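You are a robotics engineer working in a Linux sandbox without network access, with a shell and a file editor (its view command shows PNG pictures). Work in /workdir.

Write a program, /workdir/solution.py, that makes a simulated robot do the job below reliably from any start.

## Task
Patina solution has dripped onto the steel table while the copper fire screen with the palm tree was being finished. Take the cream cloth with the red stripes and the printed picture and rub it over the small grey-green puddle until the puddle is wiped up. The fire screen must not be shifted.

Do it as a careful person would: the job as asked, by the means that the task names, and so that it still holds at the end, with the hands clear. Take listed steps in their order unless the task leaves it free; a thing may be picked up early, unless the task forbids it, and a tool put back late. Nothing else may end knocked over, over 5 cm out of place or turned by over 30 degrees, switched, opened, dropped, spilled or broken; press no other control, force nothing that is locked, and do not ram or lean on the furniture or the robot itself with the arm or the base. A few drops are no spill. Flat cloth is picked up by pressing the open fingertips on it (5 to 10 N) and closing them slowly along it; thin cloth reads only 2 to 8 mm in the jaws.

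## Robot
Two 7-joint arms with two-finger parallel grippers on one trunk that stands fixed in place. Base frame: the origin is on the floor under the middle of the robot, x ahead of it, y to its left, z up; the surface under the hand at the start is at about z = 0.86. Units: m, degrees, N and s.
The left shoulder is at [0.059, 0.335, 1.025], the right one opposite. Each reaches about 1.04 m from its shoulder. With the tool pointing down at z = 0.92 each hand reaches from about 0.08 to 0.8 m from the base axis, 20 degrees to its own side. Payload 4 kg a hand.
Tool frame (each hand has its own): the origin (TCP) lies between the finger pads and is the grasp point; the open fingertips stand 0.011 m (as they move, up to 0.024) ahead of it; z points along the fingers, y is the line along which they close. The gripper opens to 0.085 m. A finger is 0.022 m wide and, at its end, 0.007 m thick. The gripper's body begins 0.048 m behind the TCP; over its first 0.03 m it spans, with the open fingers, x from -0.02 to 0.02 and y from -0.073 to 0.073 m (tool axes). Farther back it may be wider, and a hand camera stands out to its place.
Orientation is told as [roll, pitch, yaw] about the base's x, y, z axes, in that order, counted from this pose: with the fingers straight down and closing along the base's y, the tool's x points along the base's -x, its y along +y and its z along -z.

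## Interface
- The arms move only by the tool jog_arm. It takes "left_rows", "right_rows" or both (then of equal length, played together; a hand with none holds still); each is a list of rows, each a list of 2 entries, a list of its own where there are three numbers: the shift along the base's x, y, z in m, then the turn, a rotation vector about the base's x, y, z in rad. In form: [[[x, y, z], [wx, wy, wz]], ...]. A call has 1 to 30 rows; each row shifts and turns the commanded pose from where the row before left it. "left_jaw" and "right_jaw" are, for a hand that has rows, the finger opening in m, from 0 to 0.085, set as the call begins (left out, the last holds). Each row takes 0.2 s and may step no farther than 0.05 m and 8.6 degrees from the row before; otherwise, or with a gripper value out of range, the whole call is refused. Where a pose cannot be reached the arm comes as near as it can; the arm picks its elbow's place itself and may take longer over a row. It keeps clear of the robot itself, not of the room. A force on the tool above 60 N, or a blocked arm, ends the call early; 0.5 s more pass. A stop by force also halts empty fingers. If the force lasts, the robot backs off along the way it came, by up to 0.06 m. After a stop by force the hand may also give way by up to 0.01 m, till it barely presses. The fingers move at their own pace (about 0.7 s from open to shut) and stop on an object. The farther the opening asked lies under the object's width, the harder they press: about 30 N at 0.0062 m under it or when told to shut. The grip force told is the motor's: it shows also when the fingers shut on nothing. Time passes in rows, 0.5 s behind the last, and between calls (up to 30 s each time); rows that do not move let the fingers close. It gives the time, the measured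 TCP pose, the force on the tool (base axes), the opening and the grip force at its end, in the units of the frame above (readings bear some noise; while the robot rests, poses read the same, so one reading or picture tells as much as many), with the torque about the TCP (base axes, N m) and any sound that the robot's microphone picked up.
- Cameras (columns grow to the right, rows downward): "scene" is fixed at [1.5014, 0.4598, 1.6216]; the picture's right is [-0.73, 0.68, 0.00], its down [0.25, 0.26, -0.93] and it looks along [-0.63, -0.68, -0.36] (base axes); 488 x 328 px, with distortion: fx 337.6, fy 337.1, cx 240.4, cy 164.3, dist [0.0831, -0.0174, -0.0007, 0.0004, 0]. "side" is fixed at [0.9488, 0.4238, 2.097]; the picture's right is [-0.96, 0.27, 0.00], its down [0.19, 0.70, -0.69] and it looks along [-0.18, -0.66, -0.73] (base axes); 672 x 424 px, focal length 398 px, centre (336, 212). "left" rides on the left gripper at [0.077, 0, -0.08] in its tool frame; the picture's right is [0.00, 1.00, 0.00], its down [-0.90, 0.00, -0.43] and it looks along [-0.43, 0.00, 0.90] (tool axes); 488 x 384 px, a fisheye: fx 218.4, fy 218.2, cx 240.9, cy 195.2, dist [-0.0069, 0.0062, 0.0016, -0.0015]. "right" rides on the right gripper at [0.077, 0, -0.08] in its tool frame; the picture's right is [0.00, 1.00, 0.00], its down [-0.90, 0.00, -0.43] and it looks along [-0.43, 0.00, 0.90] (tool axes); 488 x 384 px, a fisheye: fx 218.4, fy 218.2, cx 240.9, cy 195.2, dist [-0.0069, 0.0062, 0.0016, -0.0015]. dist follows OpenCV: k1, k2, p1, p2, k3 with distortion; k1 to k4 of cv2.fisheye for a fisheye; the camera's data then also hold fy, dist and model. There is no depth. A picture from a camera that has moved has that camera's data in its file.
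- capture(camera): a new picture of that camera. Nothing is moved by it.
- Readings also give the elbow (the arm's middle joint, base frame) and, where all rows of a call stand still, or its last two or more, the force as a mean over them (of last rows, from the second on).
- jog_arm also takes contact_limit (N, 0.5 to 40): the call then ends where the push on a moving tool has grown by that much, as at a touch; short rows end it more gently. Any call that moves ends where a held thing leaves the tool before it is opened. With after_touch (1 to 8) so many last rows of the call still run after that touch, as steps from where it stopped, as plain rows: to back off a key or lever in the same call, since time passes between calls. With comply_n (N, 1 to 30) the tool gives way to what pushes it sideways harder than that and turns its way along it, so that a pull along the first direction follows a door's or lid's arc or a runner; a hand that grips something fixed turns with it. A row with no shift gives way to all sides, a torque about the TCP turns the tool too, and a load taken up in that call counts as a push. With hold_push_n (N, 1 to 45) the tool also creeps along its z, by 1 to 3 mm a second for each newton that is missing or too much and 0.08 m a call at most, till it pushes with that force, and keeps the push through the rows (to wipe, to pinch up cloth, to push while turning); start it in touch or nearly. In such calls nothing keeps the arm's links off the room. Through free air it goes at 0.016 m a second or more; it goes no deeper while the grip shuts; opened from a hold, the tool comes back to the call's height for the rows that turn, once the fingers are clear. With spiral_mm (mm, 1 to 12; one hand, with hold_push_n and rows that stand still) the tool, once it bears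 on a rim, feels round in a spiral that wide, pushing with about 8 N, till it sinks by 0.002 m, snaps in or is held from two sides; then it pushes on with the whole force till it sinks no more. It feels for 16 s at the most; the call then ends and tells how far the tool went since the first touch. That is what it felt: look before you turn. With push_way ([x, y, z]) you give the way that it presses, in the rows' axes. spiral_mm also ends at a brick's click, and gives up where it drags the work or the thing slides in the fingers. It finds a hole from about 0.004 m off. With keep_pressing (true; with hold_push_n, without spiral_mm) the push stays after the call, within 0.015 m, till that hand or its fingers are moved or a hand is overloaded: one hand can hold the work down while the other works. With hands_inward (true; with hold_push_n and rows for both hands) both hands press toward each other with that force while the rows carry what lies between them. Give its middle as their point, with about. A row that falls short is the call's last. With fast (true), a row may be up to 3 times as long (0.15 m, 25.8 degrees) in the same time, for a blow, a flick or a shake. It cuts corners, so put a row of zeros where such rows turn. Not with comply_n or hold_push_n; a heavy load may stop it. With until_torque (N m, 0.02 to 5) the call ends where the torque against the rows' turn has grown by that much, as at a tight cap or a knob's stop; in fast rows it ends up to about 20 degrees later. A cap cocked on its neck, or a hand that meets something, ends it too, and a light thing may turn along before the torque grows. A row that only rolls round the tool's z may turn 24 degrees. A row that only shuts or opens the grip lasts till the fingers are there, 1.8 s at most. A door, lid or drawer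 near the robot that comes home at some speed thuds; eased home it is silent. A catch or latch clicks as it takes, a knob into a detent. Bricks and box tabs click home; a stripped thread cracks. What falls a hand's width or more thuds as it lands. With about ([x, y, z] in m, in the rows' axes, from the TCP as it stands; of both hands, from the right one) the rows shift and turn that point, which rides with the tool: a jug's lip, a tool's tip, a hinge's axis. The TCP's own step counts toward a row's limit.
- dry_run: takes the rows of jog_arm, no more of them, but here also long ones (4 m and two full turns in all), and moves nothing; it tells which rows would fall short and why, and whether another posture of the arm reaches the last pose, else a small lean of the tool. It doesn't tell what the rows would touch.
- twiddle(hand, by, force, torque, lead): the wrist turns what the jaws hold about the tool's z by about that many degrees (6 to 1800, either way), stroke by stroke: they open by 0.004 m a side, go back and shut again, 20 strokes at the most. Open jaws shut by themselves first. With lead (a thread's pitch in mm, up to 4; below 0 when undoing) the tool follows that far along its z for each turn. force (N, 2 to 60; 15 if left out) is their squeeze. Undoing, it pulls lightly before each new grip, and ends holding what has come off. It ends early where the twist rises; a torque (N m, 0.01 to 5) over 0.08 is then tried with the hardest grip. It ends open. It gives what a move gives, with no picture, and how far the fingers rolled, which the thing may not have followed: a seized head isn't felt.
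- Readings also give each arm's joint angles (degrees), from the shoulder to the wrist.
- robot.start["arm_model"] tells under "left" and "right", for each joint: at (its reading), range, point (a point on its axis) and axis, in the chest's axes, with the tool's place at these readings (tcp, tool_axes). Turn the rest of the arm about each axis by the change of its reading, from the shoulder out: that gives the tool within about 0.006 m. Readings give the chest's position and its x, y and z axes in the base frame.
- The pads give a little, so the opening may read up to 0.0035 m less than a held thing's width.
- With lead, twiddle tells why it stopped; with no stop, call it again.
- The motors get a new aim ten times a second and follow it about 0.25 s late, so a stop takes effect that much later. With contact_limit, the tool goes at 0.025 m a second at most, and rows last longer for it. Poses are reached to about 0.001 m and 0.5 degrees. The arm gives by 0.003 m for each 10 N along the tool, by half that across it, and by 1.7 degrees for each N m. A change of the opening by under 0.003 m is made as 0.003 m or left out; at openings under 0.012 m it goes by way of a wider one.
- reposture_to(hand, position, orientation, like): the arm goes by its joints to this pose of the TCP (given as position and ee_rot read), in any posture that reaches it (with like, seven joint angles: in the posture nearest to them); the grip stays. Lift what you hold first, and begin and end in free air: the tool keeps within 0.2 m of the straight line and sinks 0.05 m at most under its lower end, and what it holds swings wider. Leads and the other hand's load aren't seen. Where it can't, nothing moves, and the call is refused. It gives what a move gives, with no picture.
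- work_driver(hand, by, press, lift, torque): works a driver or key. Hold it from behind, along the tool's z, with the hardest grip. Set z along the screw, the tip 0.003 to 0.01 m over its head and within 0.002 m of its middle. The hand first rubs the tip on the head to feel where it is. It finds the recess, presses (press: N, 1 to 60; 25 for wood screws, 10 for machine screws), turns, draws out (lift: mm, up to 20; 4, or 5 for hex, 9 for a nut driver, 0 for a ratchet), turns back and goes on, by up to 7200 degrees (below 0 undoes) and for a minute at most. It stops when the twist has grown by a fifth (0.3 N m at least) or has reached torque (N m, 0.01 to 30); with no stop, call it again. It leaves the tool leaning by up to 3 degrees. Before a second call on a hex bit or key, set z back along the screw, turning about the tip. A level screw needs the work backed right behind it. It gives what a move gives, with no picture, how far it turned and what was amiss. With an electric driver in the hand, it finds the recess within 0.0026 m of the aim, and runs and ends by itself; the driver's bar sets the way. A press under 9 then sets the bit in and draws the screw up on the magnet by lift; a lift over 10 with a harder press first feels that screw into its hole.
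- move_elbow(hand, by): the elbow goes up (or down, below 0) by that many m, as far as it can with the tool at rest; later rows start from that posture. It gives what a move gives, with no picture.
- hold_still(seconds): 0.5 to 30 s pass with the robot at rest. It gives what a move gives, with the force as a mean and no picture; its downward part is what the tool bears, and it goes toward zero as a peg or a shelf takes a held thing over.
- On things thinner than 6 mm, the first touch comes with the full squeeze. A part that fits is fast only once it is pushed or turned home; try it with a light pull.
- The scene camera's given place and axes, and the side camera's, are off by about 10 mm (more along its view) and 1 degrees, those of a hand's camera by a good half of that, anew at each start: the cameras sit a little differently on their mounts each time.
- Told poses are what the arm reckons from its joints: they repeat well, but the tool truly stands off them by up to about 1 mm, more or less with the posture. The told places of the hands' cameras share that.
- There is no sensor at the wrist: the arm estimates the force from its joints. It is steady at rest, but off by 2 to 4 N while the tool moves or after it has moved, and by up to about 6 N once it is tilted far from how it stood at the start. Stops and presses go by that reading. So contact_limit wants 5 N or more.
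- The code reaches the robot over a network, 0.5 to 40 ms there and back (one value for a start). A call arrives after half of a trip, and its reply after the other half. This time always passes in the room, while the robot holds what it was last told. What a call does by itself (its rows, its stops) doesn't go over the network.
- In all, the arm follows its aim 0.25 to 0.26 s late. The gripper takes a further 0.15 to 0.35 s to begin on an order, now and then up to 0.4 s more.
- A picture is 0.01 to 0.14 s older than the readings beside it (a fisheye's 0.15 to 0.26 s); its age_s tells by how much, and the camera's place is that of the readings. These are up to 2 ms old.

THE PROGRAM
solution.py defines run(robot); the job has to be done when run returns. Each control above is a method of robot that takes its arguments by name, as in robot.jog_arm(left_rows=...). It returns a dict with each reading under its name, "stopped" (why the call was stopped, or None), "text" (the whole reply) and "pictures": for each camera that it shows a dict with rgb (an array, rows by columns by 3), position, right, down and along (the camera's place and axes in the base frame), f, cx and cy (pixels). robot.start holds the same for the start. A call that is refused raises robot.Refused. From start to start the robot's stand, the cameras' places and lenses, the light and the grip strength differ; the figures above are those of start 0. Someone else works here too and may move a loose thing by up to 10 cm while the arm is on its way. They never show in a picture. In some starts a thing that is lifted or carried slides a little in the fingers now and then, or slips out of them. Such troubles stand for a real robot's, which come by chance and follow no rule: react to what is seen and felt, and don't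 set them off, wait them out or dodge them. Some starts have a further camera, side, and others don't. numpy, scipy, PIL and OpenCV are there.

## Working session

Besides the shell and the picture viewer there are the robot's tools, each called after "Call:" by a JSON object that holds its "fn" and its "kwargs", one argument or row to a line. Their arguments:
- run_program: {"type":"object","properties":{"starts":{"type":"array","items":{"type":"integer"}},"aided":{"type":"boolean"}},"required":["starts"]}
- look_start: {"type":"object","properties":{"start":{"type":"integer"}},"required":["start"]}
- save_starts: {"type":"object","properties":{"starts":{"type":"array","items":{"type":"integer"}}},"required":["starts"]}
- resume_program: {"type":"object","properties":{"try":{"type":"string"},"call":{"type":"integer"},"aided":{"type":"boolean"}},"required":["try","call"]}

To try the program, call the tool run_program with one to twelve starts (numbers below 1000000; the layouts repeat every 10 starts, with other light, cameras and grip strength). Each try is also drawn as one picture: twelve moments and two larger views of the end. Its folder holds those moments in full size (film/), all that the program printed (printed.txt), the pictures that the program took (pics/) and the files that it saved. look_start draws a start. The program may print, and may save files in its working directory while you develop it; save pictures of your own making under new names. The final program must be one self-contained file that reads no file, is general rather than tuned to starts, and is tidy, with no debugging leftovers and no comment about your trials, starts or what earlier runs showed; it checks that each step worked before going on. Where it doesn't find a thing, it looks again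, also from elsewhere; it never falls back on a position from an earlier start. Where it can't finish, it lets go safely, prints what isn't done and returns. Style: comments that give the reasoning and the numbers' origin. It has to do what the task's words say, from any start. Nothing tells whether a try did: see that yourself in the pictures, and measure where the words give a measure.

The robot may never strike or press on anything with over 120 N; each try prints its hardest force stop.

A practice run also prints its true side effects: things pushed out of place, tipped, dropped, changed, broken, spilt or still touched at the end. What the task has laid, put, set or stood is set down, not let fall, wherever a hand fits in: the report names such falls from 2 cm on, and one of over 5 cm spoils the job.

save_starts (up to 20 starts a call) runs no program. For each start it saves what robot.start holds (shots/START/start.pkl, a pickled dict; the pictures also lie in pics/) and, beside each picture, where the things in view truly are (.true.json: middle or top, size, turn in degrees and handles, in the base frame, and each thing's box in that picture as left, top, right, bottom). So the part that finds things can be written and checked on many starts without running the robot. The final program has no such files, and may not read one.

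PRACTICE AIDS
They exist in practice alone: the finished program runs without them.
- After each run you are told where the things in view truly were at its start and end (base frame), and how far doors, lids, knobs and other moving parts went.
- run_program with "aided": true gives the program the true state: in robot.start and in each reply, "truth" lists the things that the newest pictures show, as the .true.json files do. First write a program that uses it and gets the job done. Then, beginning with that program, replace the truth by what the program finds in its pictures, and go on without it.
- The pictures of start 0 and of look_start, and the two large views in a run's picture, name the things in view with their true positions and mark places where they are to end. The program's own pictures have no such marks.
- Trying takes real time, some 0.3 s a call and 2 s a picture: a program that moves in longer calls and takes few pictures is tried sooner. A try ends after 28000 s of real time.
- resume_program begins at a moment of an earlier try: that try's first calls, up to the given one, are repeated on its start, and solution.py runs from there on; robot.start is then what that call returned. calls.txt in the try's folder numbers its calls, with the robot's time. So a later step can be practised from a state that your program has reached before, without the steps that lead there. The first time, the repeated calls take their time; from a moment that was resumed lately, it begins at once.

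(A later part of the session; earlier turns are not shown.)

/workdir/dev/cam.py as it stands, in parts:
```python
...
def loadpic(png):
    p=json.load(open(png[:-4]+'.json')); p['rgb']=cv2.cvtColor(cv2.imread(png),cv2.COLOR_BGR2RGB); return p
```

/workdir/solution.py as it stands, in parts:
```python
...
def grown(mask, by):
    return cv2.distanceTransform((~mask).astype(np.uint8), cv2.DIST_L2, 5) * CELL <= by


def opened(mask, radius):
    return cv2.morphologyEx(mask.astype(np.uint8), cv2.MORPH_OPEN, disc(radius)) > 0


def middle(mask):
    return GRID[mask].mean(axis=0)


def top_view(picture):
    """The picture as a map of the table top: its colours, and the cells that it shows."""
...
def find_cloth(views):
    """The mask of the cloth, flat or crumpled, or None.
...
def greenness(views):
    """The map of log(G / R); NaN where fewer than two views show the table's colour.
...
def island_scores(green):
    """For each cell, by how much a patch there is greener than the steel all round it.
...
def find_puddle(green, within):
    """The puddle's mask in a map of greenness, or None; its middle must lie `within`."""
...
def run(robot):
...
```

View /workdir/pics/audit.png

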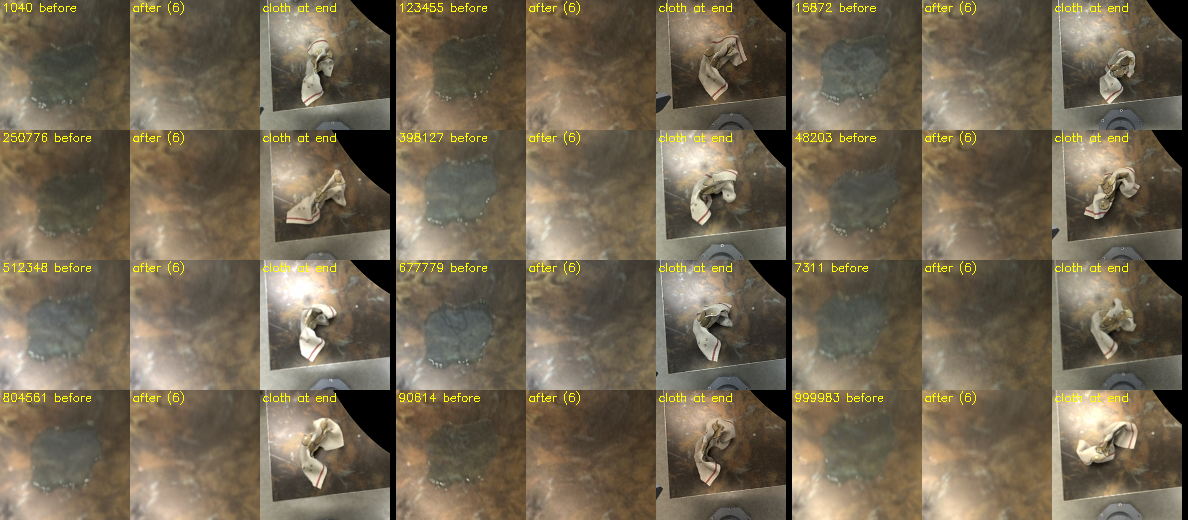

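```bash
cd /workdir && cat dev/cam.py | head -50; cat > dev/margins.py <<'E'
import sys,glob,json; sys.path.insert(0,'dev'); sys.path.insert(0,'.')
from cam import *
import solution as S
from multiprocessing import Pool
OFF={0:(0,0),1:(-.05,0),2:(-.1,0),3:(-.05,-.05)}
def one(run):
    s=int(run.split('start')[-1]); o=np.array(OFF[(s%10)%4]); c=np.array([0.83,0.01])+o; home=np.array([.593,.012])+o
    ps=[loadpic(f) for f in sorted(glob.glob(run+'/pics/*_left.png'))[1:]]
    V=[S.top_view(p) for p in ps]
    g0=S.greenness(V[1:4]); sc0=np.where(S.IN_REACH,S.island_scores(g0),-1); d=np.linalg.norm(S.GRID-c,axis=-1)
    gb=S.greenness(V[4:7]); sc1=S.island_scores(gb); pud=S.find_puddle(gb,d<0.06)
    idx=[i for i,p in enumerate(ps) if abs(p['position'][2]-1.106)<0.006 and p['along'][2]<-0.99]
    ga=S.greenness([V[i] for i in idx[-3:]])
    ring=S.grown(pud,.035)&~S.grown(pud,.015); steel=np.nanmedian(gb[ring]); con=np.nanmedian(gb[pud])-steel
    a=ga-np.nanmedian((ga-gb)[ring]); dry=np.where(pud,steel,gb)
    lvl=max([t for t in np.arange(0,0.7,0.05) if S.opened(S.grown(pud,.05)&(a>dry+t*con),.004).any()],default=0)
    near=[i for i,p in enumerate(ps) if p['position'][2]<1.0][0]
    m0=S.middle(S.find_cloth(V[near-2:near])); m1=S.middle(S.find_cloth(V[-2:]))
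    return f"{s:7d} far {sc0[d<.05].max():.3f} rival {sc0[d>.08].max():.3f} close {sc1[d<.05].max():.3f} area {pud.sum()/S.CM2:.0f} left-level {lvl:.2f} cloth err {np.linalg.norm(m0-home):.3f} heap off {np.linalg.norm(m1-m0):.3f} {np.round(m1-m0,3)}"
with Pool(4) as P: print('\n'.join(P.map(one,sys.argv[1:])))
E
python3 dev/margins.py runs/012_* runs/013_*
```

```text
import numpy as np, cv2, pickle, json
def project(pic, P):
    P=np.asarray(P,float)
    d=P-np.asarray(pic['position'])
    x=d@np.asarray(pic['right']); y=d@np.asarray(pic['down']); z=d@np.asarray(pic['along'])
    fx=pic['f']; fy=pic.get('fy',fx); k=pic.get('dist')
    if pic.get('model')=='fisheye':
        r=np.hypot(x,y); th=np.arctan2(r,z)
        td=th*(1+k[0]*th**2+k[1]*th**4+k[2]*th**6+k[3]*th**8)
        s=td/np.maximum(r,1e-9); u=x*s; v=y*s; ok=th<1.12
    else:
        ok=z>0.02; zz=np.where(ok,z,1); u=x/zz; v=y/zz
        if k is not None:
            r2=u*u+v*v; ok=ok&(r2<1.5); rad=1+k[0]*r2+k[1]*r2**2+k[4]*r2**3
            u,v=u*rad+2*k[2]*u*v+k[3]*(r2+2*u*u), v*rad+k[2]*(r2+2*v*v)+2*k[3]*u*v
    return fx*u+pic['cx'], fy*v+pic['cy'], ok
def ortho(pic,x0,x1,y0,y1,res=0.001,z=0.86):
    # rows: x falling; cols: y falling (view from behind the robot, above)
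    xs=np.arange(x1,x0,-res); ys=np.arange(y1,y0,-res)
    X,Y=np.meshgrid(xs,ys,indexing='ij')
    u,v,ok=project(pic,np.stack([X,Y,np.full_like(X,z)],-1))
    u=np.where(ok,u,-10)
    return cv2.remap(pic['rgb'],u.astype('f4'),v.astype('f4'),cv2.INTER_CUBIC)
def load(s): return pickle.load(open(f'/workdir/shots/{s}/start.pkl','rb'))
def truth(s):
    th={}
    import glob
    for f in glob.glob(f'/workdir/shots/{s}/pics/*.true.json'):
        for t in json.load(open(f))['things']: th[t['name']]=t
    return th
def save(n,im): cv2.imwrite(n,cv2.cvtColor(np.ascontiguousarray(im),cv2.COLOR_RGB2BGR))
def loadpic(png):
    p=json.load(open(png[:-4]+'.json')); p['rgb']=cv2.cvtColor(cv2.imread(png),cv2.COLOR_BGR2RGB); return p
     24 far 0.116 rival 0.041 close 0.112 area 54 left-level 0.30 cloth err 0.005 heap off 0.016 [-0.001  0.016]
     25 far 0.117 rival 0.034 close 0.114 area 51 left-level 0.30 cloth err 0.002 heap off 0.026 [-0.015  0.022]
     26 far 0.107 rival 0.039 close 0.110 area 53 left-level 0.30 cloth err 0.005 heap off 0.018 [0.006 0.017]
     27 far 0.118 rival 0.037 close 0.115 area 53 left-level 0.30 cloth err 0.005 heap off 0.026 [-0.014  0.022]
     28 far 0.121 rival 0.029 close 0.106 area 50 left-level 0.30 cloth err 0.004 heap off 0.008 [-0.002  0.008]
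     29 far 0.110 rival 0.037 close 0.106 area 54 left-level 0.30 cloth err 0.006 heap off 0.029 [-0.021  0.021]
     30 far 0.120 rival 0.025 close 0.119 area 46 left-level 0.30 cloth err 0.002 heap off 0.021 [-0.013  0.017]
     31 far 0.118 rival 0.026 close 0.117 area 48 left-level 0.30 cloth err 0.007 heap off 0.015 [-0.015  0.003]
     32 far 0.109 rival 0.038 close 0.102 area 54 left-level 0.30 cloth err 0.008 heap off 0.030 [-0.012  0.027]
     33 far 0.116 rival 0.036 close 0.120 area 53 left-level 0.25 cloth err 0.006 heap off 0.022 [-0.006  0.021]
     34 far 0.120 rival 0.034 close 0.115 area 51 left-level 0.30 cloth err 0.006 heap off 0.020 [-0.011  0.017]
     35 far 0.115 rival 0.033 close 0.113 area 48 left-level 0.30 cloth err 0.003 heap off 0.023 [-0.005  0.023]
   1040 far 0.105 rival 0.030 close 0.102 area 45 left-level 0.25 cloth err 0.007 heap off 0.024 [-0.017  0.016]
 123455 far 0.111 rival 0.030 close 0.107 area 48 left-level 0.20 cloth err 0.004 heap off 0.005 [-0.003  0.004]
  15872 far 0.117 rival 0.033 close 0.108 area 47 left-level 0.30 cloth err 0.009 heap off 0.033 [-0.032 -0.004]
 250776 far 0.106 rival 0.032 close 0.100 area 47 left-level 0.30 cloth err 0.006 heap off 0.054 [-0.031  0.044]
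 398127 far 0.114 rival 0.034 close 0.114 area 54 left-level 0.30 cloth err 0.004 heap off 0.017 [-0.004  0.017]
  48203 far 0.117 rival 0.032 close 0.112 area 48 left-level 0.30 cloth err 0.005 heap off 0.017 [0.01  0.013]
 512348 far 0.114 rival 0.028 close 0.108 area 52 left-level 0.30 cloth err 0.008 heap off 0.037 [-0.031  0.02 ]
 677779 far 0.120 rival 0.032 close 0.116 area 50 left-level 0.30 cloth err 0.007 heap off 0.029 [-0.019  0.022]
   7311 far 0.117 rival 0.033 close 0.111 area 49 left-level 0.30 cloth err 0.007 heap off 0.018 [-0.017  0.006]
 804561 far 0.119 rival 0.030 close 0.114 area 52 left-level 0.30 cloth err 0.002 heap off 0.043 [-0.035  0.026]
  90614 far 0.110 rival 0.030 close 0.106 area 48 left-level 0.25 cloth err 0.005 heap off 0.016 [0.006 0.015]
 999983 far 0.117 rival 0.036 close 0.101 area 59 left-level 0.30 cloth err 0.004 heap off 0.026 [0.021 0.015]
```

```bash
cd /workdir && cmp solution.py dev/v2.py && echo "same as the version just run" && python3 -m py_compile solution.py && grep -nE "open\(|pickle|truth|imwrite|\.save|import " solution.py; cat runs/012_*/printed.txt runs/013_*/printed.txt | sort | uniq -c
```

```text
same as the version just run
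8:from itertools import chain
10:import cv2
11:import numpy as np
12:from scipy import ndimage
13:from scipy.spatial.transform import Rotation
     24 The puddle is wiped up.
```

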